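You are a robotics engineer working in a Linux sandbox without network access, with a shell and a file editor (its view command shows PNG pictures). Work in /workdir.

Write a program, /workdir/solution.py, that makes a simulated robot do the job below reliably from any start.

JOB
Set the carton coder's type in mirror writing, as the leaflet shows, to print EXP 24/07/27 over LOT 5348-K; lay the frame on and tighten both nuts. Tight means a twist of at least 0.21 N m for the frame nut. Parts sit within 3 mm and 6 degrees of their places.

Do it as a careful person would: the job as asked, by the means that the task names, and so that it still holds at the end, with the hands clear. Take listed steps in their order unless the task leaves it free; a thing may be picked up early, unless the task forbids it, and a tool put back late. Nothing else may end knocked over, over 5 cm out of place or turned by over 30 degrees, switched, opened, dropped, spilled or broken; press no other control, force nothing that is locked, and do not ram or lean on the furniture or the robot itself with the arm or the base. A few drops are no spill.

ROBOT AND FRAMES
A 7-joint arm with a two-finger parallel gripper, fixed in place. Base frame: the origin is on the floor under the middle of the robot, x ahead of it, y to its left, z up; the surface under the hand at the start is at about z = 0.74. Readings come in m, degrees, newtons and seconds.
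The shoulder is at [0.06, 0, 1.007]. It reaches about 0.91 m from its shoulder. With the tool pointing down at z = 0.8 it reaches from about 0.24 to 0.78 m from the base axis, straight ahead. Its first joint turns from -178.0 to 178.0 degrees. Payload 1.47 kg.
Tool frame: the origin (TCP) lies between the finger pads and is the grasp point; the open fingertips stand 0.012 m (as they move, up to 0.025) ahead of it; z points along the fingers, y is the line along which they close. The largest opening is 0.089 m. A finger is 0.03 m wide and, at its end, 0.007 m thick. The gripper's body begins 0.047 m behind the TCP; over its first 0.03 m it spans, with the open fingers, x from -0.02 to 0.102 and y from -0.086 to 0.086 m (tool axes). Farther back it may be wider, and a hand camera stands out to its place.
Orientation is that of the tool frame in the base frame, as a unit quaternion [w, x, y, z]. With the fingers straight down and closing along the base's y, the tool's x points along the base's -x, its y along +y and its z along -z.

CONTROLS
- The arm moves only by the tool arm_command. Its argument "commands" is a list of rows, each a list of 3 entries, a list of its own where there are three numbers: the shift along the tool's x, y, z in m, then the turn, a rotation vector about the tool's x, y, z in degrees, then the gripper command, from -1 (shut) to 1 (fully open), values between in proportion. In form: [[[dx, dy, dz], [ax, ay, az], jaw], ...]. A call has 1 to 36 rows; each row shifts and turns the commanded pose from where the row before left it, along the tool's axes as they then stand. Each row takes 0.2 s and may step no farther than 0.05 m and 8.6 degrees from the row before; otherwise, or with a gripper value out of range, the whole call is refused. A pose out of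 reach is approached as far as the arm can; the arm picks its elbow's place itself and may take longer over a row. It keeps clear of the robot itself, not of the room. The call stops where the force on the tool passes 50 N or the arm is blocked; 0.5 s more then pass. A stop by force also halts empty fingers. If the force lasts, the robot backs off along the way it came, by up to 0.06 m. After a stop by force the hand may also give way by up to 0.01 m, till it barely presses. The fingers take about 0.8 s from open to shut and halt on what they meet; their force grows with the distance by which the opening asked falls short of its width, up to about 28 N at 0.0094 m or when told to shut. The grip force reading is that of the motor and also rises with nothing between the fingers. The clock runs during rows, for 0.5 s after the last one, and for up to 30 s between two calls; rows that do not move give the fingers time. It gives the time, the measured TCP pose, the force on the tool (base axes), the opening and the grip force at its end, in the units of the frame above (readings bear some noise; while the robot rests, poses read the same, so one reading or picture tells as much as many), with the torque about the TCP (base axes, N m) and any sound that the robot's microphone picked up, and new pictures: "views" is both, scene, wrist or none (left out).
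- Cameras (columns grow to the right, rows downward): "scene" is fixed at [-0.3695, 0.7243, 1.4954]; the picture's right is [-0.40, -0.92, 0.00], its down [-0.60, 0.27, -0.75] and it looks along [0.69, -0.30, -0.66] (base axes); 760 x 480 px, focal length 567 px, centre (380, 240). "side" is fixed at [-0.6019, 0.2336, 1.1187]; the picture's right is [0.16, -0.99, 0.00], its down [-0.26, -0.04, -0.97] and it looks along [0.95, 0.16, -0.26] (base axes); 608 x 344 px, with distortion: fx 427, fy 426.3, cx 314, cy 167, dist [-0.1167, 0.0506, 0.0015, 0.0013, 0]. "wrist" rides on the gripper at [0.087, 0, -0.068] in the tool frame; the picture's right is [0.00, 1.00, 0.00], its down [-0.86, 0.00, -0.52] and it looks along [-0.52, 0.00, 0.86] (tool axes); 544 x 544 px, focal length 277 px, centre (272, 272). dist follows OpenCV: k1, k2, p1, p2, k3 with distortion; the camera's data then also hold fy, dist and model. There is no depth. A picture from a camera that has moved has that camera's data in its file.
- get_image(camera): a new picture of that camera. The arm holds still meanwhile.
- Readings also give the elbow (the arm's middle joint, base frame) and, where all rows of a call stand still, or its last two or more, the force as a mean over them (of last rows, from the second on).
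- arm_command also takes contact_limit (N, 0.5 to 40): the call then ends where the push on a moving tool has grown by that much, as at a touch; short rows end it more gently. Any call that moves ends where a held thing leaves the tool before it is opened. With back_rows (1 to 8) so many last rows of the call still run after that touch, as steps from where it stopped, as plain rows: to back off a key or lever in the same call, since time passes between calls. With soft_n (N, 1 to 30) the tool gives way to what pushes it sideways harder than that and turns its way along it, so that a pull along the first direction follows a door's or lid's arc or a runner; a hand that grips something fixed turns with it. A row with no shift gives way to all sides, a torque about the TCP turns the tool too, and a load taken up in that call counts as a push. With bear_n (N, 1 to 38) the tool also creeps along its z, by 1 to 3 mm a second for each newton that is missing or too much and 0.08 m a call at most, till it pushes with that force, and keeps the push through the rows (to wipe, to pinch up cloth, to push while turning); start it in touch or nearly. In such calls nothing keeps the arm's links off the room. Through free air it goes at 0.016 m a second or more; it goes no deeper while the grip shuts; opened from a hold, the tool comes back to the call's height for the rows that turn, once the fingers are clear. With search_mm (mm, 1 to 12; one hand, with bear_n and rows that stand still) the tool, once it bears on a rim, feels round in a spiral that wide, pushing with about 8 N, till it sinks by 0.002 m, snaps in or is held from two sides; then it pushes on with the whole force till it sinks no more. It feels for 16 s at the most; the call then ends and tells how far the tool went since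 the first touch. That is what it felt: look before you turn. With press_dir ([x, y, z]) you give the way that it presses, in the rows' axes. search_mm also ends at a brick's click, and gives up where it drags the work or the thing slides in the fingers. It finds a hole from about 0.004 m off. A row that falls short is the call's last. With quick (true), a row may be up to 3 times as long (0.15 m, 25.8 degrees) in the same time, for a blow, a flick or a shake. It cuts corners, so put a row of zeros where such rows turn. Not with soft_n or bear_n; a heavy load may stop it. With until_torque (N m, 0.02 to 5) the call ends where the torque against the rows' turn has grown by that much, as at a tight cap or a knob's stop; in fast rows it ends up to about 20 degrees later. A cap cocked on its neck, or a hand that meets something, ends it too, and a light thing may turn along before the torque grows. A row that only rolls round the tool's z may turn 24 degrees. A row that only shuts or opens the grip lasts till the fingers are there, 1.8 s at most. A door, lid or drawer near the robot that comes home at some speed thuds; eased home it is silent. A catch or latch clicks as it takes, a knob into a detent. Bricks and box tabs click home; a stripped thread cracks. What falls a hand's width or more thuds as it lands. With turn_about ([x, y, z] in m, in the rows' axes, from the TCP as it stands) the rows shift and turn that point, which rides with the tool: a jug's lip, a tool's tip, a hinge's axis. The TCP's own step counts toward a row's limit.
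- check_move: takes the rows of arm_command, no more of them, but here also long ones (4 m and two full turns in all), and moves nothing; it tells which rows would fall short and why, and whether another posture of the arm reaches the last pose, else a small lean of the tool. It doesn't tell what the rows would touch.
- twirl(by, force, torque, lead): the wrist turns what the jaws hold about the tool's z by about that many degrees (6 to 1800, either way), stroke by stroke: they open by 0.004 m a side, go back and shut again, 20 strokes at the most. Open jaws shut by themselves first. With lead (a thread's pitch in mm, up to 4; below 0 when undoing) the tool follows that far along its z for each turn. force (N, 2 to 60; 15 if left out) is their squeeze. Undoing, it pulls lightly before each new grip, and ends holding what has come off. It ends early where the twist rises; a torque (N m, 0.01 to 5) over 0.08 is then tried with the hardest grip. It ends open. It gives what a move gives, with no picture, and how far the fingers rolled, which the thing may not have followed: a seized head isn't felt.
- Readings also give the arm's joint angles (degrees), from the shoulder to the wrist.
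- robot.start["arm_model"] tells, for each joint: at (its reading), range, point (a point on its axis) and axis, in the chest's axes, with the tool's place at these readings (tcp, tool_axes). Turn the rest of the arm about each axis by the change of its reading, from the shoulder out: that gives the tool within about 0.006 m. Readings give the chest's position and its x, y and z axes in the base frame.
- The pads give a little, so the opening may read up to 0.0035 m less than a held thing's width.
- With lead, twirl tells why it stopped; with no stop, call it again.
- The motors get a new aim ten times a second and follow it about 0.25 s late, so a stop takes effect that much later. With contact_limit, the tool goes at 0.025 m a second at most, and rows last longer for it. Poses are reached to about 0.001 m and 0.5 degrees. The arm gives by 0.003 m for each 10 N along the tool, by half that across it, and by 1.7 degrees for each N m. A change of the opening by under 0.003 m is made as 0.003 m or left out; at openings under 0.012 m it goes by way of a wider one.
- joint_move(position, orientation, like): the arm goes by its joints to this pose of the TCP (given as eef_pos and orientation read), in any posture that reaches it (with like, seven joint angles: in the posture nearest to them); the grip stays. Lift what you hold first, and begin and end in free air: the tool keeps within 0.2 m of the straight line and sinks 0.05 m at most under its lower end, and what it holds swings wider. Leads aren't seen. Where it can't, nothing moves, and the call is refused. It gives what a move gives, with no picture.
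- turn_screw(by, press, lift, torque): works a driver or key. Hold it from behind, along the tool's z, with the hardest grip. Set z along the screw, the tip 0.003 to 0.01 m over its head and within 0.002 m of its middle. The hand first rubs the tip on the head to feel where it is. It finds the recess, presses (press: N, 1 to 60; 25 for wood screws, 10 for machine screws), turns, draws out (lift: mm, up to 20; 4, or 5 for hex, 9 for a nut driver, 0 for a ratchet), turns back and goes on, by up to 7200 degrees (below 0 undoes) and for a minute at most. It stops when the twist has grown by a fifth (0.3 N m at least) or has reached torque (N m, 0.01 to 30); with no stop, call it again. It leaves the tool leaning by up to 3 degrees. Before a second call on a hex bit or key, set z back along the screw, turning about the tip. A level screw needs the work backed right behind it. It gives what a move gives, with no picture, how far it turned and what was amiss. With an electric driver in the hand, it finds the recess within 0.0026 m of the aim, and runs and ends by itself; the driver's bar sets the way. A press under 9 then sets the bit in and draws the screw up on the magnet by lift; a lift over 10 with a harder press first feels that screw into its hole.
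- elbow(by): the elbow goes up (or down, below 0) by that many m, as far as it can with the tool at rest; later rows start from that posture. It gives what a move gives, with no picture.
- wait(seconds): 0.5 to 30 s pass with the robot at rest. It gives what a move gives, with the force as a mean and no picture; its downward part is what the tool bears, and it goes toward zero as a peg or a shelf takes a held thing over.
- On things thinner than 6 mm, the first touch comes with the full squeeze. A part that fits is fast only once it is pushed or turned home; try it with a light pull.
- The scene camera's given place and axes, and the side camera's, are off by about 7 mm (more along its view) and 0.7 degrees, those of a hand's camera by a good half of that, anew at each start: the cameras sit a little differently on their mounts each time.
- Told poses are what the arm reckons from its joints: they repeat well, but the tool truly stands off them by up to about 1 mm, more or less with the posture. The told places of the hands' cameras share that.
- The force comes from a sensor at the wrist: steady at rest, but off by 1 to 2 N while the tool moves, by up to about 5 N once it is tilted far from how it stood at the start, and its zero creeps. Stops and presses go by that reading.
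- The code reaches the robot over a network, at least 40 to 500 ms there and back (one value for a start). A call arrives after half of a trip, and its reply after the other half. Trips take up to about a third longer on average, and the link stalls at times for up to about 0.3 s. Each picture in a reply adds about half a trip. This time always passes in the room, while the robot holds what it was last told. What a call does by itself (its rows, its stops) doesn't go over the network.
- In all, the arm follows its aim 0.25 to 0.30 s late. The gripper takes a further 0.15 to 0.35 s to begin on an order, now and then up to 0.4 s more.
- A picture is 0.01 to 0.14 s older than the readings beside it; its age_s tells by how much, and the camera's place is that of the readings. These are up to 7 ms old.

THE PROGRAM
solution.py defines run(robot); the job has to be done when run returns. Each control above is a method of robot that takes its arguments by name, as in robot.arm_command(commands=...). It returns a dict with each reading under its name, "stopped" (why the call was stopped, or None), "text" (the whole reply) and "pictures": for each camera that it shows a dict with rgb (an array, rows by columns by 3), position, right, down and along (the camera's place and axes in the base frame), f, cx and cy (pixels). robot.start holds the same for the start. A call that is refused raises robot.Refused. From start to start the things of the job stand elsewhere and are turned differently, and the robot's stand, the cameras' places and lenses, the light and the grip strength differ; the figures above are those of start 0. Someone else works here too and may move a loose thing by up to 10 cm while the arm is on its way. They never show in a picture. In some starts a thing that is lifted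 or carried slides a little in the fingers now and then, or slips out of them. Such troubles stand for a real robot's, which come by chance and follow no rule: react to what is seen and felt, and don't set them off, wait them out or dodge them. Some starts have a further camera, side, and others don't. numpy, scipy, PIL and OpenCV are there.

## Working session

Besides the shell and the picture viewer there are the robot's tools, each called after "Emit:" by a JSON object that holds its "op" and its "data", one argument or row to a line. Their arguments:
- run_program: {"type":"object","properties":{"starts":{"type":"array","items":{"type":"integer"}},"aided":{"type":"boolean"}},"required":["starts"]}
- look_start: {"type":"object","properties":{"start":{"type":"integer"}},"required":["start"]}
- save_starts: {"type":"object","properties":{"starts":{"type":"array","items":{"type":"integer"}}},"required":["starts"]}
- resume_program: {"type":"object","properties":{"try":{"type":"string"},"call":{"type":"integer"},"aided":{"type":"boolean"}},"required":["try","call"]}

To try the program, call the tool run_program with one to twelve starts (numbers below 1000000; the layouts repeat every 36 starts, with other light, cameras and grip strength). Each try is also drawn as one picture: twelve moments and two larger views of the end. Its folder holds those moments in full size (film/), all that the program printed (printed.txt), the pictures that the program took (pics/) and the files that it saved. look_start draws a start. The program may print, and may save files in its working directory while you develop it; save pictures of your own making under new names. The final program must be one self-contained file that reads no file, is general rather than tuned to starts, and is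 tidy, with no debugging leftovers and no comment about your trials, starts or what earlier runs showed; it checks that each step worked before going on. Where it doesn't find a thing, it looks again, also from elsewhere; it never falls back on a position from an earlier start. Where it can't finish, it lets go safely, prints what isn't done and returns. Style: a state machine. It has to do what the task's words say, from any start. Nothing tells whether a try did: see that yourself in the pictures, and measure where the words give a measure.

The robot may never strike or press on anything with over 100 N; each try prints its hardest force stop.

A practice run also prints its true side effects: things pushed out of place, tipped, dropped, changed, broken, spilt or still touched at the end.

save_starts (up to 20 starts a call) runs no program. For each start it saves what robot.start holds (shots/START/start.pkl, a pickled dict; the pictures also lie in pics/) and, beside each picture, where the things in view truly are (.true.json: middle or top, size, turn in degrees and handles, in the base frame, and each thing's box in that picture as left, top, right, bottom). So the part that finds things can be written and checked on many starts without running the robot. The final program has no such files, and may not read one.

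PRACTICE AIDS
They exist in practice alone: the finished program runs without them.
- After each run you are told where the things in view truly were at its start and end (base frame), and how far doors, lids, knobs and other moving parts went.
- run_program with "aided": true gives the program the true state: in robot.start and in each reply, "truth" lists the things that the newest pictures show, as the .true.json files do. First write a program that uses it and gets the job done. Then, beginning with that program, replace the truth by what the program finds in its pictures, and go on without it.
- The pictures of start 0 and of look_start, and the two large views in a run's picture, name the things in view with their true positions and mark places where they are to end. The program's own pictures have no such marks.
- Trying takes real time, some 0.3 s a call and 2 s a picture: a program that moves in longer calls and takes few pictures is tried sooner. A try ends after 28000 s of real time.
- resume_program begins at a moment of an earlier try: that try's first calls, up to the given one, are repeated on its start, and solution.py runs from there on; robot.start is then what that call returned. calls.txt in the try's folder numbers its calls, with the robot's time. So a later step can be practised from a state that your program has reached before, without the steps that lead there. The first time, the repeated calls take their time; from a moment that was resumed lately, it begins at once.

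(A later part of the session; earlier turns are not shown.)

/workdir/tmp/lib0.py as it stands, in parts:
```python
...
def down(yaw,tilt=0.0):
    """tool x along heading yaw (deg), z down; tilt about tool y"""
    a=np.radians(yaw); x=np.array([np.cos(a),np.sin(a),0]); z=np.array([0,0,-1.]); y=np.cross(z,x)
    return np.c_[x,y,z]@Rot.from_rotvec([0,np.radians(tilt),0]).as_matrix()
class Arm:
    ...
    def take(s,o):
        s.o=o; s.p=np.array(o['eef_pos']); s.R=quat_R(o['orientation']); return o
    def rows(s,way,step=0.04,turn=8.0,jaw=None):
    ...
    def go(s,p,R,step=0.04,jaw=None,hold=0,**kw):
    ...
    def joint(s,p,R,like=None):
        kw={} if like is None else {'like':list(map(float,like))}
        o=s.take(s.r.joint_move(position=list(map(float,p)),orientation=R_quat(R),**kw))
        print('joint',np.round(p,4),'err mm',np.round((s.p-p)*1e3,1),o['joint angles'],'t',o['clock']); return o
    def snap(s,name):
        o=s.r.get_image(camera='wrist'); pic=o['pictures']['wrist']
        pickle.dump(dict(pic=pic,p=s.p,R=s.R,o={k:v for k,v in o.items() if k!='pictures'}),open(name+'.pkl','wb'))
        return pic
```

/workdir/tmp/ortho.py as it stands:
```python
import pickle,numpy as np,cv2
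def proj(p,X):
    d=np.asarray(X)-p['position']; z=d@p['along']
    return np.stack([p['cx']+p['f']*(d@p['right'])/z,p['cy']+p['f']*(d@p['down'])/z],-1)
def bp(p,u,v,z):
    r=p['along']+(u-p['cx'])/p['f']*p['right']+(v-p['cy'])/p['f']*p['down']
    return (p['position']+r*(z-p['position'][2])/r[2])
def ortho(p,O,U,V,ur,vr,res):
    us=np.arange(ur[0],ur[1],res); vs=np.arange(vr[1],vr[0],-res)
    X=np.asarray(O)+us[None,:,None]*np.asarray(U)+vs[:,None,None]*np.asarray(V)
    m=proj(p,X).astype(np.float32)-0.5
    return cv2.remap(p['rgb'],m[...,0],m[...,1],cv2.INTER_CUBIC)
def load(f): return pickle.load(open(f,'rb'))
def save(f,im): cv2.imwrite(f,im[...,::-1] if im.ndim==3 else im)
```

View /workdir/tmp/m1.png

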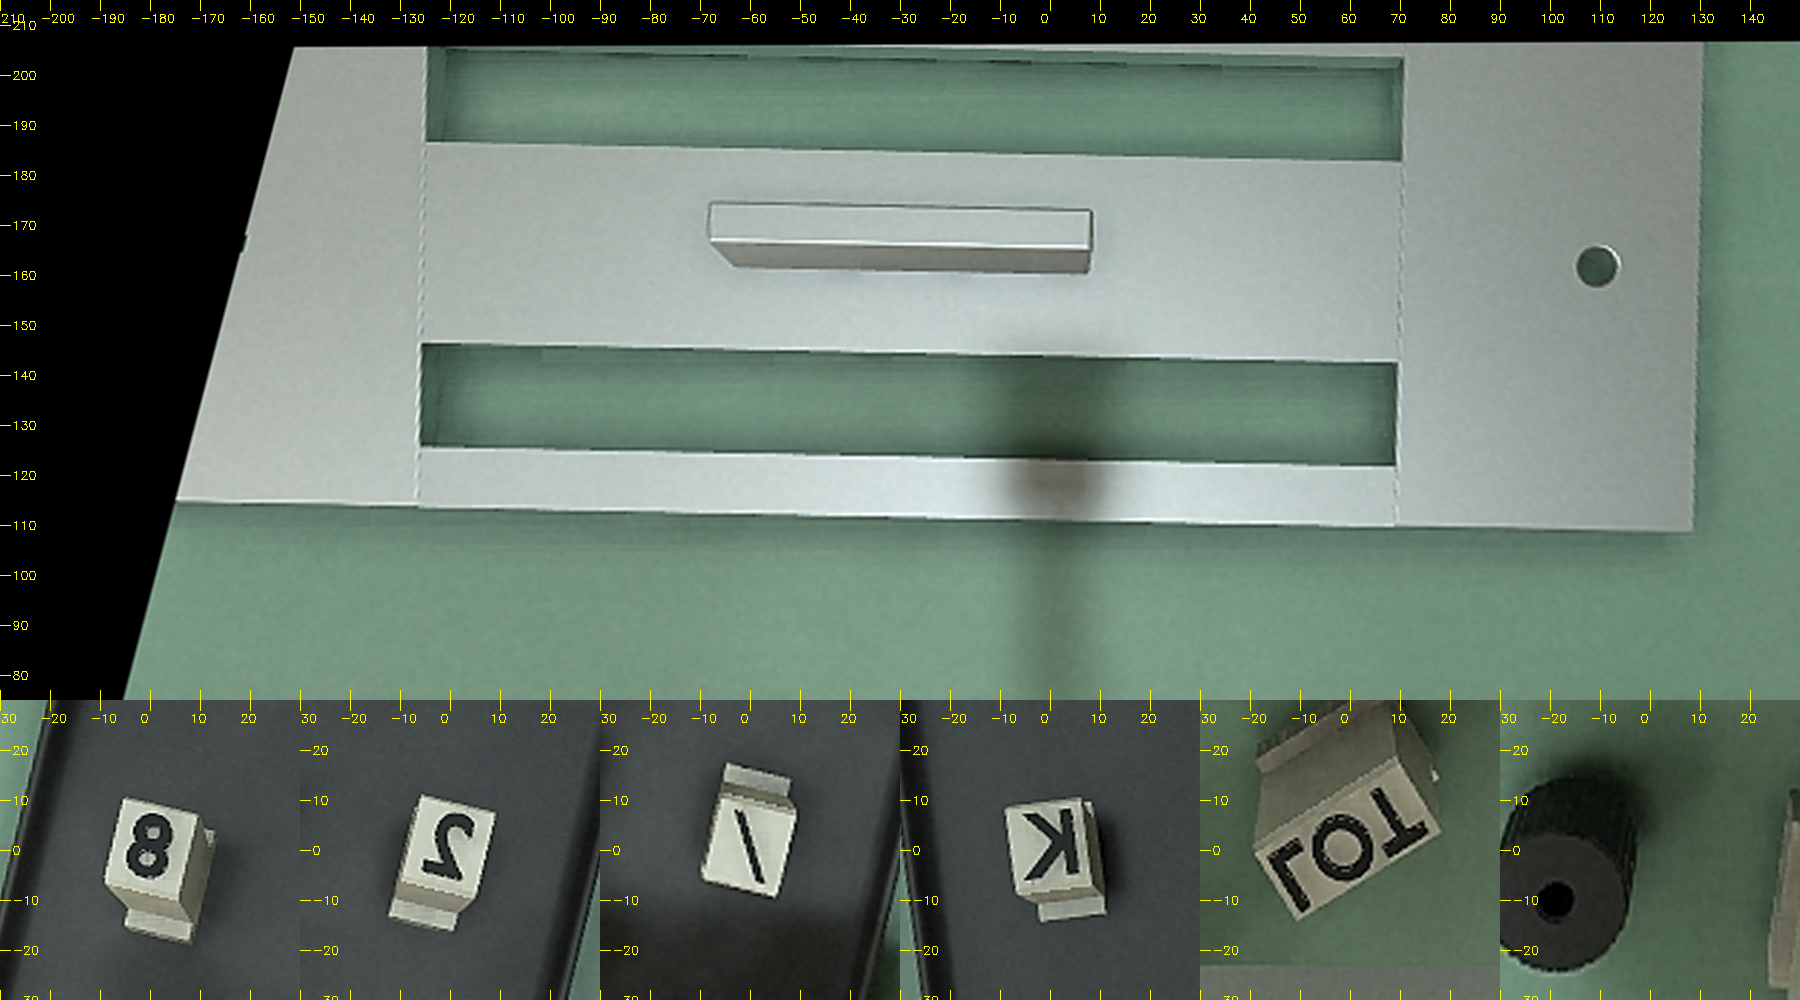

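```bash
cd /workdir; python3 -c "
import numpy as np; print(np.load('tmp/x0.npy').tolist())"; cat tmp/lib0.py > solution.py; cat >> solution.py <<'E'

def run(robot):
    a=Arm(robot)
    U=np.array([.7071,-.7071,0]); V=np.array([.7071,.7071,0]); C=np.array([0.393,0.461,0])-.017*U-.007*V
    def W(u,v,z): return C+u*U+v*V+[0,0,z]
    R=down(135)
    a.joint(W(0,-0.05,0.95),R,like=[50,0,0,100,0,80,-85])
    Z=[[0,0,0],[0,0,0]]
    def short(o): print('   ',o['eef_pos'],o['orientation'],o['force'],o['wrist_torque'],o['width'],o['grip_force'],o['clock'],o['stopped'])
    for k in range(3): short(a.take(robot.arm_command(commands=[Z+[1]])))
    for k in range(4): short(a.take(robot.arm_command(commands=[[[0.0003,0,0],[0,0,0.1],1]])))
    short(a.take(robot.wait(seconds=1)))
    # fingertip reach: touch the holder's end plate
    for jaw in (1,0.4,0,-0.4,-0.6,-1):
        a.go(W(-0.115,0,0.795),R,jaw=jaw,hold=4)
        o=a.take(robot.arm_command(commands=[[[0,0,0.002],[0,0,0],jaw]]*15,contact_limit=2)); print('touch',jaw); short(o)
        if jaw==1: print(o['text'])
        a.go(W(-0.115,0,0.795),R)
    a.go(W(-0.115,0,0.85),R,jaw=-0.1)
    Rb=down(121); b=np.array([0.224,0.683,0.777])+Rb[:,0]*0.006
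    a.go(b+[0,0,0.07],Rb,hold=2); a.snap('b0')
    a.go(b+[0,0,0.04],Rb,hold=2); a.snap('b1')
    a.go(b+[0,0,0.008],Rb,step=0.015,hold=2); a.snap('b2')
    o=a.take(robot.arm_command(commands=[Z+[-1]])); a.jaw=-1; short(o); a.snap('b3')
    a.go(b+[0,0,0.06],Rb,hold=2); a.snap('b4')
    t=W(0.0475-0.006,0.03,0.785+0.008)
    a.go(t+[0,0,0.045],R,hold=2); a.snap('b5')
    a.go(t+[0,0,0.014],R,step=0.015,hold=2); a.go(t+[0,0,0.014],R,hold=2); a.snap('b6')
    o=a.take(robot.arm_command(commands=[[[0,0,0.002],[0,0,0],-1]]*12,contact_limit=4)); print(o['text']); a.snap('b7')
    o=a.take(robot.arm_command(commands=[Z+[-0.35]])); a.jaw=-.35; short(o); a.snap('b8')
    a.go(t+[0,0,0.04],R,hold=2); a.snap('b9')
    # frame and nuts views
    a.go(W(0,0.0,0.9),R,jaw=-0.2,hold=2); a.snap('c0')
    a.go(W(-0.01,0.17,0.84),R,hold=2); a.snap('c1')
    a.go(W(-0.01,0.17,0.80),R,hold=2); a.snap('c2')
    a.go(W(0,0.0,0.85),R,hold=2)
    n=np.array([0.224,0.431,0.75])
    a.go(n+[0,0,0.1],down(180),jaw=0.2,hold=2); a.snap('c3')
    a.go(n+[0,0,0.05],down(180),hold=2); a.snap('c4')
    a.go(n+[0,0,0.05],down(135),hold=2); a.snap('c5')
E
```

```text
[0.0009771494123776028, -0.0021108912917486085, -0.0023571531173857386, 0.002604926042369143, -0.0038356752385109273, -0.0045511769107100305]
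```

Emit:
{"op": "run_program", "data": {
  "starts": [0]
}}

```text
start 0: the program ran to its end; ended at 75 s after 62 calls; force stops 0; side effects: none; picture: runs/005_start0/film.png
truly, at the start (base frame, m): expiry word type block middle [0.356, 0.256, 0.757], turned 60.0 degrees; figure two type block middle [0.626, 0.277, 0.761], turned -38.0 degrees; figure four type block middle [0.626, 0.36, 0.761], turned -38.0 degrees; slash type block middle [0.168, 0.649, 0.761], turned -59.0 degrees; figure nought type block middle [0.545, 0.172, 0.761], turned -38.0 degrees; figure seven type block middle [0.254, 0.76, 0.761], turned -59.0 degrees; slash type block middle [0.112, 0.614, 0.761], turned -59.0 degrees; figure two type block middle [0.224, 0.683, 0.761], turned -59.0 degrees; figure seven type block middle [0.666, 0.329, 0.761], turned -38.0 degrees; lot word type block middle [0.318, 0.381, 0.757], turned 167.0 degrees; figure five type block middle [0.505, 0.203, 0.761], turned -38.0 degrees; figure three type block middle [0.546, 0.255, 0.761], turned -38.0 degrees; figure four type block middle [0.281, 0.718, 0.761], turned -59.0 degrees; figure eight type block middle [0.198, 0.726, 0.761], turned -59.0 degrees; dash type block middle [0.085, 0.657, 0.761], turned -59.0 degrees; letter k type block middle [0.586, 0.307, 0.761], turned -38.0 degrees
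truly, at the end (base frame, m): expiry word type block middle [0.356, 0.256, 0.757], turned 60.0 degrees; figure two type block middle [0.626, 0.277, 0.761], turned -38.0 degrees; figure four type block middle [0.626, 0.36, 0.761], turned -38.0 degrees; slash type block middle [0.168, 0.649, 0.761], turned -59.0 degrees; figure nought type block middle [0.545, 0.172, 0.761], turned -38.0 degrees; figure seven type block middle [0.254, 0.76, 0.761], turned -59.0 degrees; slash type block middle [0.112, 0.614, 0.761], turned -59.0 degrees; figure two type block middle [0.43, 0.456, 0.769], turned -45.0 degrees; figure seven type block middle [0.666, 0.329, 0.761], turned -38.0 degrees; lot word type block middle [0.318, 0.381, 0.757], turned 167.0 degrees; figure five type block middle [0.505, 0.203, 0.761], turned -38.0 degrees; figure three type block middle [0.546, 0.255, 0.761], turned -38.0 degrees; figure four type block middle [0.281, 0.718, 0.761], turned -59.0 degrees; figure eight type block middle [0.198, 0.726, 0.761], turned -59.0 degrees; dash type block middle [0.085, 0.657, 0.761], turned -59.0 degrees; letter k type block middle [0.586, 0.307, 0.761], turned -38.0 degrees
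81 0.837 ] err mm [0.4 0.1 0.7] rot [-0.09  0.31  0.23] [72.7, 59.9, 9.2, 47.3, -8.2, 73.0, -41.1] F [0.0, -0.4, -0.2] w 0.018 t 49.7
go [0.4266 0.4599 0.838 ] err mm [0.2 0.2 0.4] rot [ 0.21 -0.09  0.03] [43.4, 31.0, 9.5, 96.8, -6.2, 52.9, -79.7] F [0.0, -0.1, -0.3] w 0.018 t 52.5
go [0.4266 0.4599 0.807 ] err mm [ 0.1 -0.4 -0.2] rot [-0.21  0.09  0.03] [43.3, 33.5, 9.4, 98.6, -6.8, 48.3, -79.3] F [-0.1, -0.1, -0.5] w 0.018 t 54.4
go [0.4266 0.4599 0.807 ] err mm [-0.6  0.2 -0.2] rot [ 0.32 -0.13  0.03] [43.5, 33.8, 9.4, 98.0, -6.9, 49.1, -79.1] F [0.0, 0.0, -0.6] w 0.018 t 55.6
clock: 58.3
eef_pos: [0.4262, 0.4599, 0.7932]
orientation: [0.0, 0.383, 0.924, -0.003]
force: [-0.2, -0.3, 0.1]
wrist_torque: [0.01, -0.04, -0.01]
width: 0.018
grip_force: 28.1
joint angles: [43.5, 35.1, 9.3, 98.3, -7.3, 47.5, -78.9]
elbow: [0.2069, 0.1511, 1.217]
joints allow a turn about the tool's z of: [290.0, -120.0]
chest position: [-0.0, -0.0001, 1.0071]
chest axes: [[1.0, 0.0, 0.0], [0.0, 1.0, 0.0], [0.0, 0.0, 1.0]]
stopped in row 9: the force on the tool changed by as much as was asked; the commanded pose now lies on the row's line, as far along as the tool got
    [0.4262, 0.4599, 0.7931] [0.0, 0.383, 0.924, -0.003] [-0.2, -0.1, -0.1] [0.02, -0.05, -0.01] 0.0288 0.1 59.7 None
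go [0.4266 0.4599 0.833 ] err mm [0.6 0.4 0.6] rot [-0.21  0.09  0.03] [42.7, 31.2, 10.2, 97.5, -6.6, 51.7, -79.4] F [0.0, 0.0, -0.1] w 0.0288 t 61.1
go [0.376  0.4681 0.9   ] err mm [-0.4 -0.3 -0.8] rot [-0.11  0.04 -0.08] [44.9, 22.0, 12.7, 100.2, -5.6, 58.4, -75.4] F [-0.2, 0.0, -0.6] w 0.036 t 63.0
go [0.4892 0.5953 0.84  ] err mm [-10.8 -11.    4. ] rot [ 0.11 -0.04 -0.23] [52.4, 70.9, 8.4, 26.0, -8.0, 83.5, -79.0] F [0.0, 0.0, -0.8] w 0.036 t 64.9
go [0.4892 0.5953 0.8   ] err mm [ -9.1 -10.3  32.6] rot [ 0.11 -0.04 -0.08] [52.8, 74.6, 8.3, 20.8, -8.1, 84.8, -79.3] F [-0.1, -0.3, -0.1] w 0.036 t 66.1
go [0.376  0.4681 0.85  ] err mm [0.1 0.5 0.4] rot [-0.11  0.04 -0.08] [52.3, 25.3, 4.2, 103.2, -2.3, 51.5, -77.6] F [0.0, -0.3, -0.3] w 0.036 t 68.5
go [0.224 0.431 0.85 ] err mm [-0.1 -0.6 -0.2] rot [-0.   -0.23  0.34] [53.0, 8.1, 16.4, 128.5, -3.5, 43.8, -107.8] F [-0.1, -0.2, -0.3] w 0.0527 t 70.8
go [0.224 0.431 0.8  ] err mm [-0.2  0.  -0.1] rot [-0.   -0.23 -0.11] [53.3, 14.5, 15.9, 130.1, -6.9, 36.1, -105.8] F [-0.1, 0.0, -0.3] w 0.0527 t 72.4
go [0.224 0.431 0.8  ] err mm [ 0.4  0.6 -0.1] rot [0.34 0.23 0.13] [61.3, 14.3, 7.7, 129.7, -2.6, 36.4, -64.1] F [-0.1, 0.0, -0.8] w 0.0527 t 74.9
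```

```bash
cd /workdir; head -62 runs/005_start0/printed.txt | cut -c1-200 | grep -v chest; python3 - <<'E'
import sys; sys.path.insert(0,'/workdir/tmp')
from ortho import *
ims=[load(f'runs/005_start0/{n}.pkl')['pic']['rgb'] for n in 'b0 b1 b2 b4 b5 b6 b7 b9 c0 c1 c3 c4'.split()]
save('tmp/m1.png',np.vstack([np.hstack(ims[i:i+4]) for i in (0,4,8)]))
E
```

```text
joint [0.3407 0.4327 0.95  ] err mm [ 0.6 -0.2 -0.4] [51.9, 9.7, 5.3, 108.0, -0.9, 62.4, -77.2] t 1.6
    [0.3408, 0.4326, 0.9501] [-0.001, 0.383, 0.924, 0.0] [-0.2, 0.0, -0.1] [0.01, -0.03, -0.01] 0.0887 0.1 2.4 None
    [0.3409, 0.4326, 0.9501] [-0.001, 0.383, 0.924, 0.0] [-0.3, 0.1, -0.1] [-0.01, -0.05, -0.01] 0.0887 0.1 3.3 None
    [0.3409, 0.4326, 0.9501] [-0.001, 0.383, 0.924, 0.0] [-0.2, -0.1, -0.3] [0.01, -0.03, -0.01] 0.0887 0.1 4.2 None
    [0.3409, 0.4326, 0.9501] [-0.001, 0.383, 0.924, 0.0] [-0.3, 0.0, -0.2] [0.0, -0.04, -0.01] 0.0887 0.0 5.0 None
    [0.3397, 0.4331, 0.9502] [-0.001, 0.383, 0.924, 0.0] [-0.1, 0.1, 0.0] [-0.02, -0.01, -0.02] 0.0887 0.0 5.8 None
    [0.3399, 0.433, 0.9502] [-0.001, 0.383, 0.924, 0.0] [-0.1, 0.0, 0.1] [0.0, 0.0, -0.01] 0.0887 0.0 6.7 None
    [0.3399, 0.433, 0.9502] [-0.001, 0.383, 0.924, 0.0] [-0.3, 0.0, -0.1] [0.0, -0.03, -0.01] 0.0887 0.1 7.5 None
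    [0.3399, 0.433, 0.9502] [-0.001, 0.383, 0.924, 0.0] [-0.1, 0.0, -0.1] [-0.01, -0.01, -0.01] 0.0887 0.1 9.2 None
go [0.2947 0.5494 0.795 ] err mm [ 1.2  0.6 -0.6] rot [0.04 0.11 0.03] [60.0, 36.5, 8.0, 95.6, -6.2, 48.2, -64.2] F [-0.1, 0.0, 0.3] w 0.0887 t 11.6
touch 1
    [0.2961, 0.55, 0.7724] [-0.001, 0.383, 0.924, 0.0] [-0.1, 0.0, 0.5] [0.0, -0.02, 0.01] 0.0887 0.1 14.9 stopped in row 13: the force on the tool changed by as much as was asked; the commanded pose 
clock: 14.9
eef_pos: [0.2961, 0.55, 0.7724]
orientation: [-0.001, 0.383, 0.924, 0.0]
force: [-0.1, 0.0, 0.5]
wrist_torque: [0.0, -0.02, 0.01]
width: 0.0887
grip_force: 0.1
joint angles: [60.1, 38.8, 7.9, 95.8, -6.8, 45.8, -63.9]
elbow: [0.166, 0.1978, 1.203]
joints allow a turn about the tool's z of: [270.0, -140.0]
stopped in row 13: the force on the tool changed by as much as was asked; the commanded pose now lies on the row's line, as far along as the tool got
go [0.2947 0.5494 0.795 ] err mm [-0.5 -0.2  0. ] rot [0.04 0.11 0.03] [59.8, 36.2, 8.4, 96.0, -6.5, 48.1, -63.9] F [0.0, -0.2, 0.2] w 0.0887 t 16.1
go [0.2947 0.5494 0.795 ] err mm [0.2 0.3 0. ] rot [-0.24 -0.27  0.28] [60.1, 36.4, 8.1, 95.8, -7.0, 48.3, -63.3] F [-0.2, -0.3, -0.1] w 0.062 t 17.8
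touch 0.4
    [0.2952, 0.5498, 0.7809] [0.003, 0.385, 0.923, 0.0] [-0.2, -0.5, 0.5] [0.04, 0.01, 0.0] 0.062 0.3 20.3 stopped in row 9: the force on the tool changed by as much as was asked; the commanded pose n
go [0.2947 0.5494 0.795 ] err mm [-1.1  0.  -0.8] rot [ 0.04  0.11 -0.23] [59.5, 36.4, 8.8, 95.9, -6.8, 48.2, -64.0] F [0.2, -0.2, 0.0] w 0.062 t 21.1
go [0.2947 0.5494 0.795 ] err mm [0.3 0.  0.8] rot [0.04 0.11 0.28] [59.5, 36.3, 8.7, 95.9, -6.7, 48.3, -63.7] F [0.0, -0.5, -0.1] w 0.044 t 22.8
touch 0
    [0.2958, 0.5494, 0.7839] [-0.001, 0.385, 0.923, 0.0] [0.0, -0.5, 0.5] [0.06, -0.01, -0.01] 0.044 0.1 25.0 stopped in row 8: the force on the tool changed by as much as was asked; the commanded pos
go [0.2947 0.5494 0.795 ] err mm [-0.3 -0.1 -0.6] rot [-0.18 -0.42 -0.23] [59.7, 36.4, 8.7, 95.8, -7.5, 48.4, -63.5] F [-0.2, 0.0, -0.1] w 0.044 t 25.9
go [0.2947 0.5494 0.795 ] err mm [-0.1  0.   0.4] rot [0.15 0.06 0.28] [59.3, 36.4, 8.9, 95.8, -6.9, 48.4, -63.6] F [0.0, -0.4, -0.1] w 0.0267 t 27.5
touch -0.4
    [0.2948, 0.5496, 0.785] [-0.001, 0.385, 0.923, -0.001] [-0.3, -0.4, 0.4] [0.05, -0.06, -0.01] 0.0267 0.1 29.6 stopped in row 7: the force on the tool changed by as much as was asked; the commanded
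go [0.2947 0.5494 0.795 ] err mm [-0.  -0.4  0.2] rot [ 0.04  0.11 -0.23] [59.1, 36.3, 9.2, 95.9, -7.2, 48.3, -63.9] F [-0.2, -0.4, -0.4] w 0.0267 t 30.4
go [0.2947 0.5494 0.795 ] err mm [0.3 0.5 0.2] rot [0.04 0.11 0.28] [59.2, 36.5, 9.1, 95.6, -7.1, 48.5, -63.5] F [0.0, -0.1, -0.5] w 0.018 t 32.1
touch -0.6
    [0.2948, 0.5495, 0.7853] [0.0, 0.385, 0.923, -0.001] [-0.3, -0.3, 0.5] [0.02, -0.03, -0.01] 0.018 0.0 34.1 stopped in row 7: the force on the tool changed by as much as was asked; the commanded po
go [0.2947 0.5494 0.795 ] err mm [-0.  -0.6  0. ] rot [ 0.04  0.11 -0.23] [58.9, 36.3, 9.4, 96.1, -7.3, 48.2, -63.8] F [-0.1, -0.3, -0.4] w 0.018 t 34.9
go [0.2947 0.5494 0.795 ] err mm [-0.3  0.7  0.4] rot [-0.11  0.04 -0.23] [59.0, 36.4, 9.4, 95.9, -7.4, 48.2, -63.7] F [-0.1, 0.2, 0.0] w 0.0 t 36.6
touch -1
    [0.2942, 0.5503, 0.7844] [0.0, 0.381, 0.925, 0.001] [-0.4, -0.5, 0.3] [0.06, -0.05, 0.0] 0.0 22.5 38.8 stopped in row 8: the force on the tool changed by as much as was asked; the commanded pose n
go [0.2947 0.5494 0.795 ] err mm [ 0.3  0.  -0.3] rot [-0.06  0.15  0.28] [58.9, 36.4, 9.5, 96.0, -7.5, 48.0, -63.2] F [0.1, -0.1, -0.4] w 0.0 t 39.6
go [0.2947 0.5494 0.85  ] err mm [-0.3 -0.2  0.1] rot [-0.06  0.15  0.28] [58.1, 31.4, 10.6, 94.2, -6.7, 54.8, -63.6] F [-0.3, 0.1, 0.0] w 0.04 t 41.2
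go [0.2209 0.6881 0.847 ] err mm [ 0.3  0.1 -0.7] rot [-0.17 -0.3  -0.33] [73.3, 60.3, 8.7, 44.9, -8.1, 75.2, -41.6] F [0.4, 0.0, 0.1] w 0.04 t 43.1
go [0.2209 0.6881 0.817 ] err mm [-0.2 -0.6 -0.5] rot [0.21 0.14 0.23] [72.8, 61.2, 8.9, 48.3, -8.0, 71.0, -41.0] F [-0.1, -0.1, -0.3] w 0.04 t 44.5
go [0.2209 0.6881 0.785 ] err mm [-0.5 -0.1 -0.2] rot [-0.07 -0.36 -0.33] [73.0, 63.6, 8.7, 49.2, -8.7, 67.9, -41.1] F [0.0, -0.2, 0.0] w 0.04 t 46.4
    [0.2204, 0.6881, 0.7851] [0.003, 0.49, 0.872, -0.001] [-0.3, 0.0, -0.1] [0.01, -0.04, -0.01] 0.018 27.7 48.0 None
go [0.2209 0.6881 0.837 ] err mm [0.4 0.1 0.7] rot [-0.09  0.31  0.23] [72.7, 59.9, 9.2, 47.3, -8.2, 73.0, -41.1] F [0.0, -0.4, -0.2] w 0.018 t 49.7
go [0.4266 0.4599 0.838 ] err mm [0.2 0.2 0.4] rot [ 0.21 -0.09  0.03] [43.4, 31.0, 9.5, 96.8, -6.2, 52.9, -79.7] F [0.0, -0.1, -0.3] w 0.018 t 52.5
go [0.4266 0.4599 0.807 ] err mm [ 0.1 -0.4 -0.2] rot [-0.21  0.09  0.03] [43.3, 33.5, 9.4, 98.6, -6.8, 48.3, -79.3] F [-0.1, -0.1, -0.5] w 0.018 t 54.4
go [0.4266 0.4599 0.807 ] err mm [-0.6  0.2 -0.2] rot [ 0.32 -0.13  0.03] [43.5, 33.8, 9.4, 98.0, -6.9, 49.1, -79.1] F [0.0, 0.0, -0.6] w 0.018 t 55.6
clock: 58.3
eef_pos: [0.4262, 0.4599, 0.7932]
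orientation: [0.0, 0.383, 0.924, -0.003]
force: [-0.2, -0.3, 0.1]
wrist_torque: [0.01, -0.04, -0.01]
width: 0.018
grip_force: 28.1
```

View /workdir/tmp/m1.png

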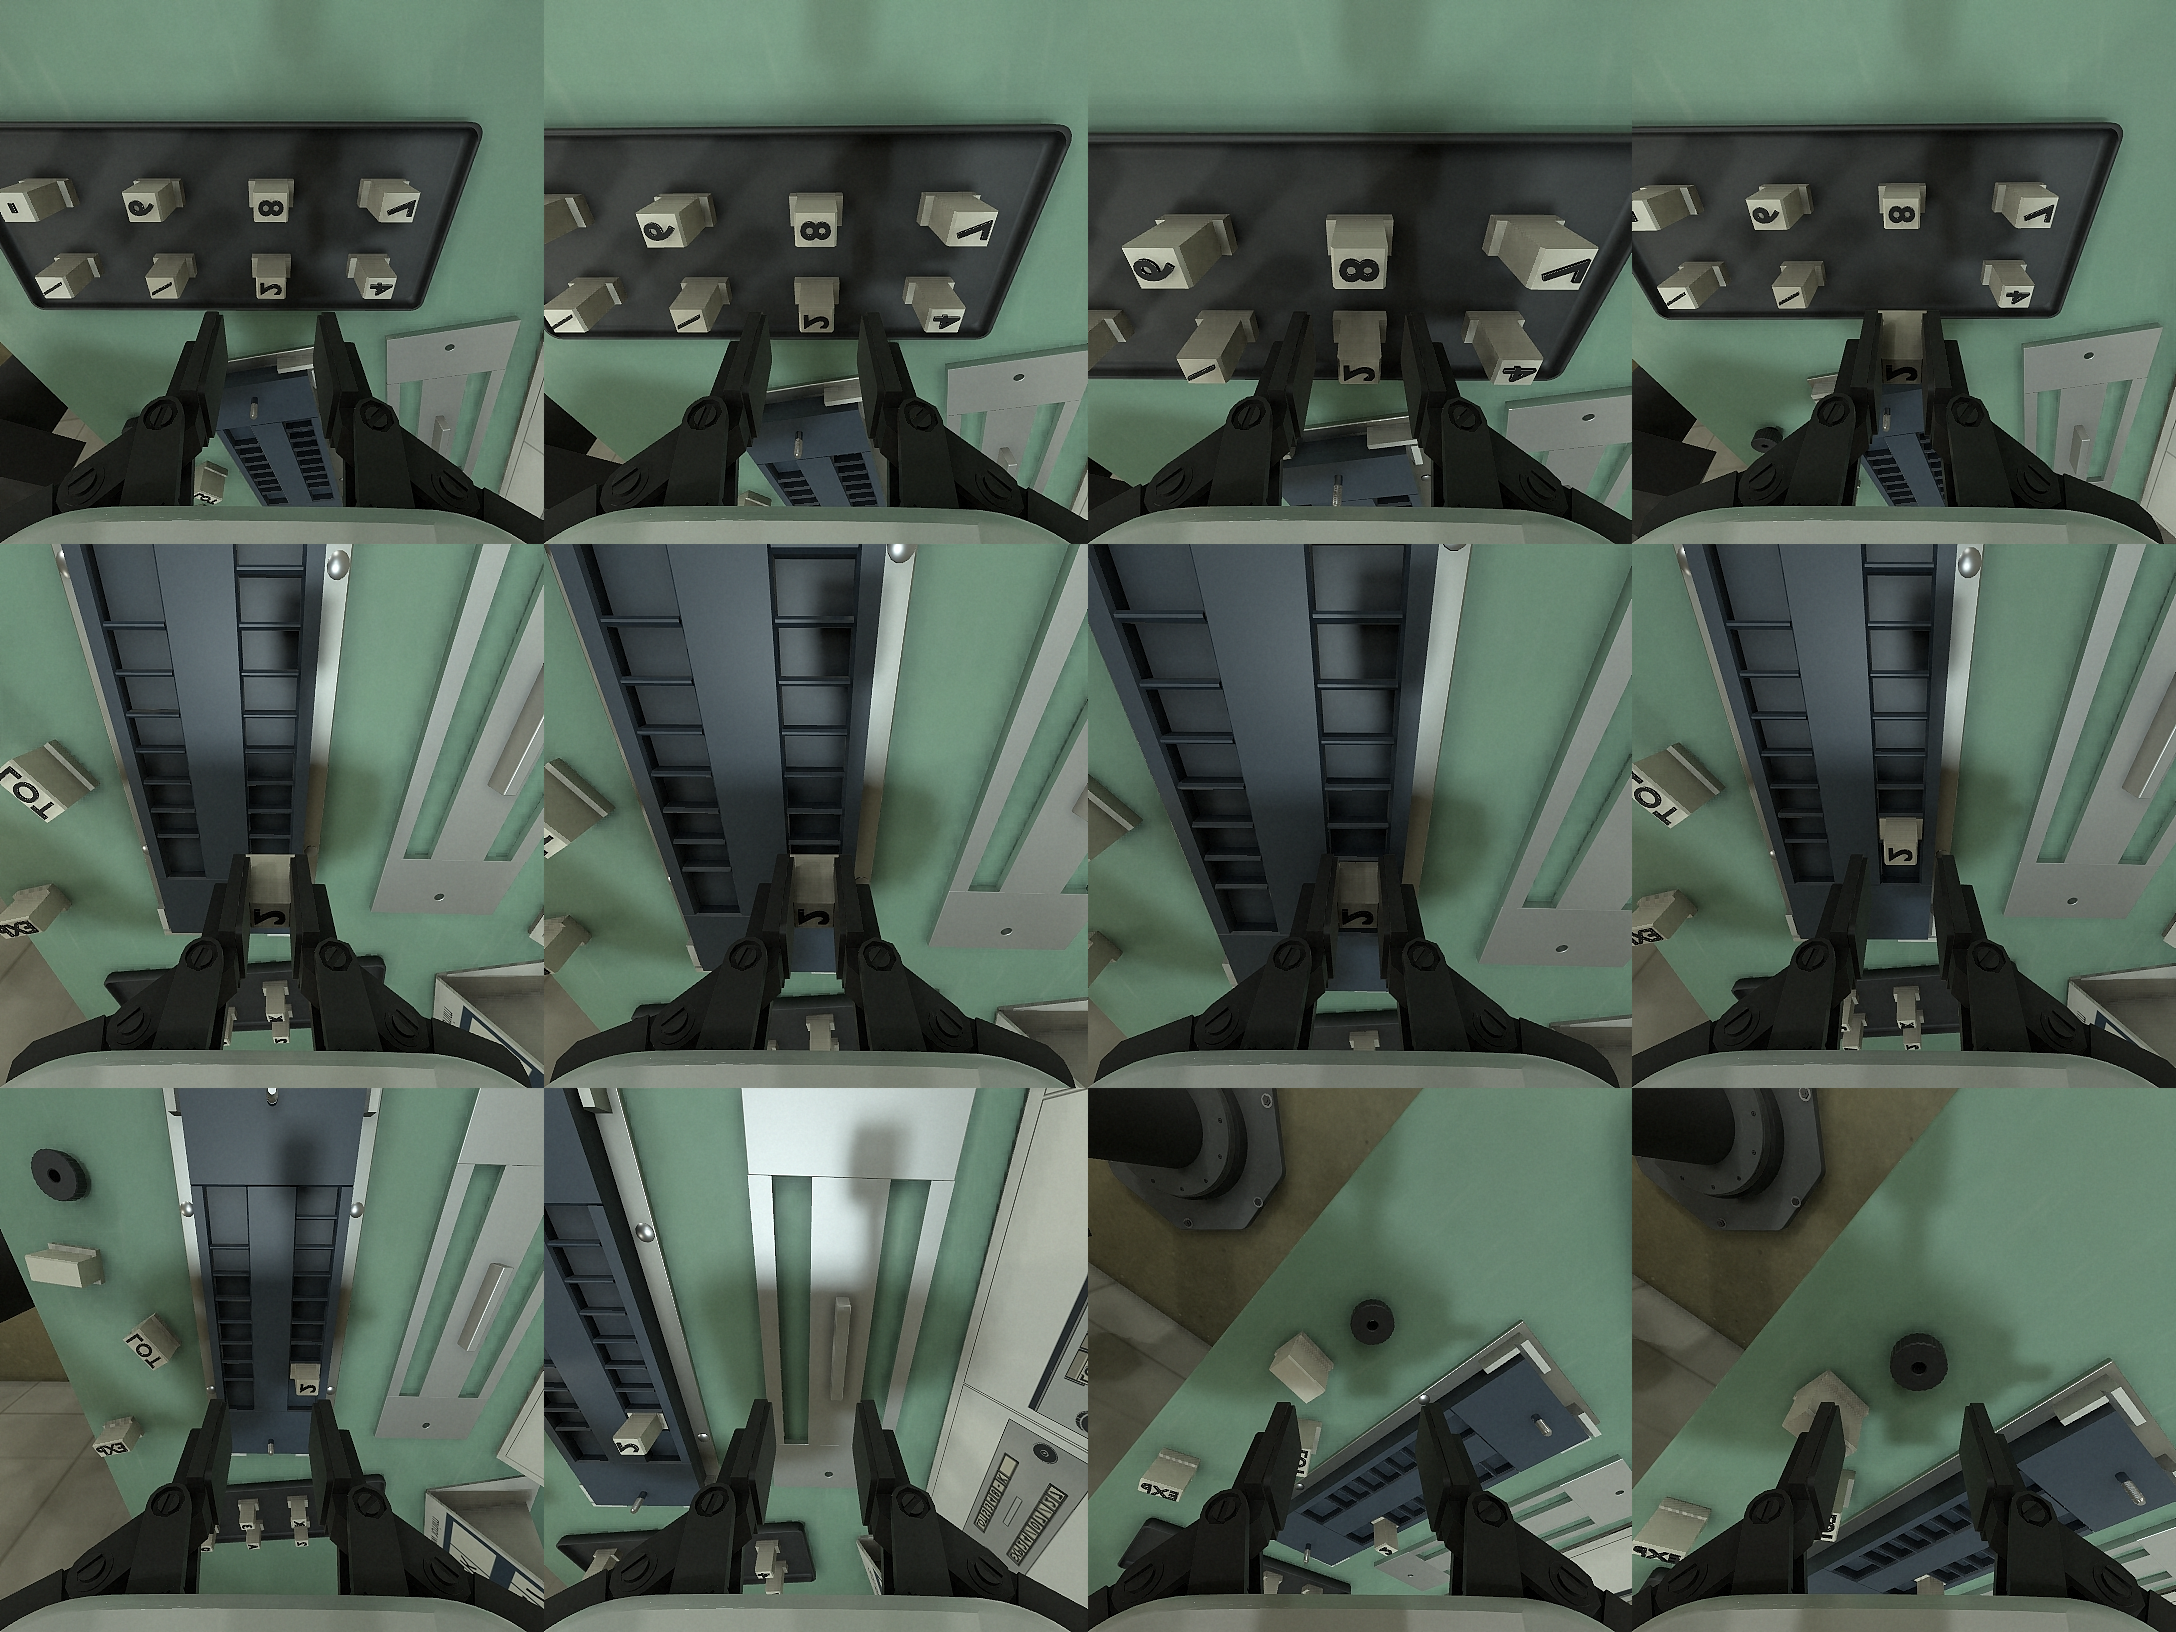

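```bash
cd /workdir
python3 - <<'E'
import json,numpy as np
for s in range(36):
    t={}
    for c in ('scene','wrist','side'):
        for x in json.load(open(f'shots/{s}/pics/000_{c}.true.json'))['things']: t[tuple(x['centre'])]=x
    out=[]
    for x in t.values():
        d=np.array(x['centre'][:2])-[.06,0]; r=np.hypot(*d); az=np.degrees(np.arctan2(d[1],d[0]))
        if r>0.70: out.append(f"{x['name'].split()[-3][:4]}:{r:.2f}/{(az-x['yaw']+90)%180-90:.0f}")
    loose=[(x['name'][:3],round(np.hypot(x['centre'][0]-.06,x['centre'][1]),2)) for x in t.values() if 'word' in x['name']]
    print(s,' '.join(out),*[f'{a}{b}' for a,b in loose])
E
cat tmp/lib0.py > solution.py; cat >> solution.py <<'E'

def run(robot):
    a=Arm(robot)
    U=np.array([.7071,-.7071,0]); V=np.array([.7071,.7071,0]); C=np.array([0.393,0.461,0])-.017*U-.007*V
    def W(u,v,z): return C+u*U+v*V+[0,0,z]
    R=down(135); p0=W(0,0,0.85)
    a.joint(p0,R,like=[50,0,0,100,0,80,-85])
    def short(o,tag):
        print(tag,np.round(R.T@(a.p-p0)*1e3,1),np.round(np.degrees(Rot.from_matrix(R.T@a.R).as_rotvec()),2),o['joint angles'])
    for k in range(12): short(a.take(robot.arm_command(commands=[[[0.0002,0,0],[0,0,0],1]])),f'x{.2*(k+1):.1f}')
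    for k in range(6): short(a.take(robot.arm_command(commands=[[[-0.0004,0,0],[0,0,0],1]])),f'x{2.4-.4*(k+1):.1f}')
    for k in range(10): short(a.take(robot.arm_command(commands=[[[0,0.0002,0],[0,0,0],1]])),f'y{.2*(k+1):.1f}')
    a.take(robot.arm_command(commands=[[[0,-0.002,0],[0,0,0],1]]))
    for k in range(12): short(a.take(robot.arm_command(commands=[[[0,0,0],[0,0,0.1],1]])),f'r{.1*(k+1):.1f}')
    a.take(robot.arm_command(commands=[[[0,0,0],[0,0,-1.2],1]]))
    for k in range(10): short(a.take(robot.arm_command(commands=[[[0,0,0.002],[0,0,0],1]])),f'z{2*(k+1):.1f}')
    o=robot.check_move(commands=[[[0,0.3,0],[0,0,0],1]]); print(o)
E
```

```text
0 seve:0.78/-45 two:0.70/-45 four:0.75/-48 eigh:0.74/-42 exp0.39 lot0.46
1  exp0.38 lot0.4
2  exp0.32 lot0.4
3  exp0.27 lot0.35
4 four:0.73/76 seve:0.75/-60 seve:0.75/73 four:0.72/-64 exp0.46 lot0.44
5  exp0.37 lot0.33
6 seve:0.74/-56 four:0.71/-60 exp0.4 lot0.45
7  exp0.35 lot0.6
8 seve:0.80/-52 two:0.72/-52 seve:0.71/70 four:0.77/-55 eigh:0.75/-49 exp0.43 lot0.47
9 seve:0.81/-53 two:0.73/-53 four:0.78/-56 eigh:0.76/-50 exp0.41 lot0.44
10 seve:0.80/-40 two:0.72/-39 four:0.76/-43 eigh:0.76/-37 exp0.39 lot0.36
11 seve:0.77/-57 four:0.75/-60 eigh:0.72/-54 exp0.37 lot0.48
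12 seve:0.73/-49 four:0.70/-52 exp0.35 lot0.39
13 seve:0.77/-67 four:0.75/-71 eigh:0.71/-65 exp0.47 lot0.47
14  exp0.34 lot0.68
15 seve:0.74/-57 four:0.71/-60 exp0.34 lot0.4
16  exp0.37 lot0.32
17 seve:0.79/-58 two:0.70/-59 four:0.76/-61 eigh:0.73/-55 exp0.52 lot0.4
18  exp0.38 lot0.27
19  exp0.26 lot0.37
20  exp0.39 lot0.3
21  exp0.33 lot0.34
22 seve:0.74/-61 four:0.71/-64 exp0.34 lot0.38
23 seve:0.76/-55 four:0.73/-58 eigh:0.70/-52 exp0.33 lot0.37
24 seve:0.81/-42 two:0.72/-41 four:0.77/-45 eigh:0.76/-38 exp0.43 lot0.5
25 seve:0.77/-57 seve:0.71/73 four:0.74/-60 eigh:0.71/-54 exp0.43 lot0.48
26 seve:0.77/-50 four:0.74/-53 eigh:0.72/-47 exp0.34 lot0.36
27 seve:0.80/-49 two:0.72/-49 four:0.77/-52 eigh:0.75/-46 exp0.42 lot0.39
28  exp0.22 lot0.39
29 seve:0.74/-51 four:0.71/-54 exp0.46 lot0.39
30  exp0.3 lot0.48
31 seve:0.79/-63 two:0.71/-64 four:0.77/-66 eigh:0.73/-61 exp0.39 lot0.4
32 four:0.73/70 seve:0.72/-66 seve:0.75/66 exp0.46 lot0.38
33  exp0.37 lot0.42
34 seve:0.77/-60 four:0.75/-63 eigh:0.72/-57 exp0.46 lot0.35
35 seve:0.83/-65 two:0.75/-66 four:0.81/-68 eigh:0.77/-63 exp0.41 lot0.41
```

Emit:
{"op": "run_program", "data": {
  "starts": [0]
}}

```text
start 0: the program ran to its end; ended at 46 s after 54 calls; force stops 0; side effects: none; picture: runs/006_start0/film.png
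truly, at the start (base frame, m): expiry word type block middle [0.356, 0.256, 0.757], turned 60.0 degrees; figure two type block middle [0.626, 0.277, 0.761], turned -38.0 degrees; figure four type block middle [0.626, 0.36, 0.761], turned -38.0 degrees; slash type block middle [0.168, 0.649, 0.761], turned -59.0 degrees; figure nought type block middle [0.545, 0.172, 0.761], turned -38.0 degrees; figure seven type block middle [0.254, 0.76, 0.761], turned -59.0 degrees; slash type block middle [0.112, 0.614, 0.761], turned -59.0 degrees; figure two type block middle [0.224, 0.683, 0.761], turned -59.0 degrees; figure seven type block middle [0.666, 0.329, 0.761], turned -38.0 degrees; lot word type block middle [0.318, 0.381, 0.757], turned 167.0 degrees; figure five type block middle [0.505, 0.203, 0.761], turned -38.0 degrees; figure three type block middle [0.546, 0.255, 0.761], turned -38.0 degrees; figure four type block middle [0.281, 0.718, 0.761], turned -59.0 degrees; figure eight type block middle [0.198, 0.726, 0.761], turned -59.0 degrees; dash type block middle [0.085, 0.657, 0.761], turned -59.0 degrees; letter k type block middle [0.586, 0.307, 0.761], turned -38.0 degrees
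truly, at the end (base frame, m): expiry word type block middle [0.356, 0.256, 0.757], turned 60.0 degrees; figure two type block middle [0.626, 0.277, 0.761], turned -38.0 degrees; figure four type block middle [0.626, 0.36, 0.761], turned -38.0 degrees; slash type block middle [0.168, 0.649, 0.761], turned -59.0 degrees; figure nought type block middle [0.545, 0.172, 0.761], turned -38.0 degrees; figure seven type block middle [0.254, 0.76, 0.761], turned -59.0 degrees; slash type block middle [0.112, 0.614, 0.761], turned -59.0 degrees; figure two type block middle [0.224, 0.683, 0.761], turned -59.0 degrees; figure seven type block middle [0.666, 0.329, 0.761], turned -38.0 degrees; lot word type block middle [0.318, 0.381, 0.757], turned 167.0 degrees; figure five type block middle [0.505, 0.203, 0.761], turned -38.0 degrees; figure three type block middle [0.546, 0.255, 0.761], turned -38.0 degrees; figure four type block middle [0.281, 0.718, 0.761], turned -59.0 degrees; figure eight type block middle [0.198, 0.726, 0.761], turned -59.0 degrees; dash type block middle [0.085, 0.657, 0.761], turned -59.0 degrees; letter k type block middle [0.586, 0.307, 0.761], turned -38.0 degrees
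 -0.08] [42.1, 26.2, 15.7, 103.0, -8.6, 51.9, -73.5]
y1.6 [-0.4  2.3 -0.2] [ 0.04  0.11 -0.08] [42.1, 26.4, 15.7, 102.7, -8.6, 52.0, -73.5]
y1.8 [-0.3  2.3 -0.4] [ 0.04  0.11 -0.08] [42.1, 26.4, 15.7, 102.7, -8.6, 52.0, -73.5]
y2.0 [-0.3  2.2 -0.3] [ 0.04  0.11 -0.08] [42.1, 26.4, 15.7, 102.7, -8.6, 52.0, -73.5]
r0.1 [-0.2 -0.2 -0.1] [ 0.04  0.11 -0.08] [42.1, 26.0, 15.8, 103.2, -8.6, 51.8, -73.5]
r0.2 [-0.2 -0.3 -0.1] [ 0.04  0.11 -0.08] [42.1, 26.0, 15.8, 103.2, -8.6, 51.8, -73.5]
r0.3 [-0.2 -0.3 -0.2] [0.04 0.11 0.39] [42.2, 26.0, 15.7, 103.2, -8.5, 51.8, -73.0]
r0.4 [-0.2 -0.2 -0.2] [0.04 0.11 0.39] [42.1, 26.0, 15.7, 103.3, -8.5, 51.8, -73.0]
r0.5 [-0.2 -0.2 -0.2] [0.04 0.11 0.39] [42.1, 26.0, 15.7, 103.3, -8.5, 51.8, -73.0]
r0.6 [-0.2 -0.2 -0.2] [0.04 0.11 0.39] [42.1, 26.0, 15.7, 103.2, -8.5, 51.8, -73.0]
r0.7 [-0.2 -0.2 -0.2] [0.04 0.11 0.39] [42.1, 26.0, 15.7, 103.2, -8.5, 51.8, -73.0]
r0.8 [-0.2 -0.2 -0.2] [0.04 0.11 0.9 ] [42.2, 26.0, 15.6, 103.3, -8.5, 51.8, -72.5]
r0.9 [-0.2 -0.2 -0.2] [0.04 0.11 0.9 ] [42.2, 26.0, 15.6, 103.3, -8.5, 51.8, -72.5]
r1.0 [-0.2 -0.2 -0.2] [0.04 0.11 0.9 ] [42.2, 26.0, 15.6, 103.3, -8.5, 51.8, -72.5]
r1.1 [-0.2 -0.2 -0.2] [0.04 0.11 0.9 ] [42.2, 26.0, 15.6, 103.3, -8.5, 51.8, -72.5]
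r1.2 [-0.2 -0.2 -0.2] [0.04 0.11 0.9 ] [42.2, 26.0, 15.6, 103.3, -8.5, 51.8, -72.5]
z2.0 [-0.1 -0.1  1.8] [0.04 0.11 0.13] [42.1, 26.2, 15.7, 103.3, -8.7, 51.6, -73.2]
z4.0 [-0.1 -0.4  4.1] [0.04 0.11 0.13] [42.1, 26.4, 15.7, 103.5, -8.7, 51.3, -73.1]
z6.0 [-0.   0.1  6.3] [0.04 0.11 0.13] [42.1, 26.6, 15.7, 103.5, -8.8, 51.0, -73.1]
z8.0 [ 0.  -0.   8.2] [0.04 0.11 0.13] [42.2, 26.8, 15.6, 103.6, -8.9, 50.7, -73.0]
z10.0 [ 0.2  0.1 10.4] [0.04 0.11 0.13] [42.2, 27.0, 15.6, 103.6, -9.0, 50.5, -73.0]
z12.0 [ 0.2  0.3 12.1] [0.04 0.11 0.13] [42.2, 27.2, 15.6, 103.7, -9.0, 50.2, -72.9]
z14.0 [ 0.   0.1 14.4] [0.04 0.11 0.13] [42.2, 27.4, 15.5, 103.8, -9.1, 50.0, -72.9]
z16.0 [-0.   0.4 16.4] [0.04 0.11 0.13] [42.2, 27.6, 15.5, 103.8, -9.2, 49.7, -72.8]
z18.0 [-0.3 -0.5 18.6] [0.04 0.11 0.13] [42.2, 27.7, 15.5, 104.1, -9.3, 49.4, -72.8]
z20.0 [-0.3 -0.2 20.7] [0.04 0.11 0.13] [42.2, 27.9, 15.5, 104.1, -9.3, 49.1, -72.8]
{'stopped': None, 'text': 'would fall short: row 1 (row 1: the arm is stretched; short by 0.142 m and 0.0 degrees; no clear posture reaches the last pose from here)', 'would fall short': 'row 1 (row 1: the arm is stretched; short by 0.142 m and 0.0 degrees; no clear posture reaches the last pose from here)', 'pictures': {}}
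```

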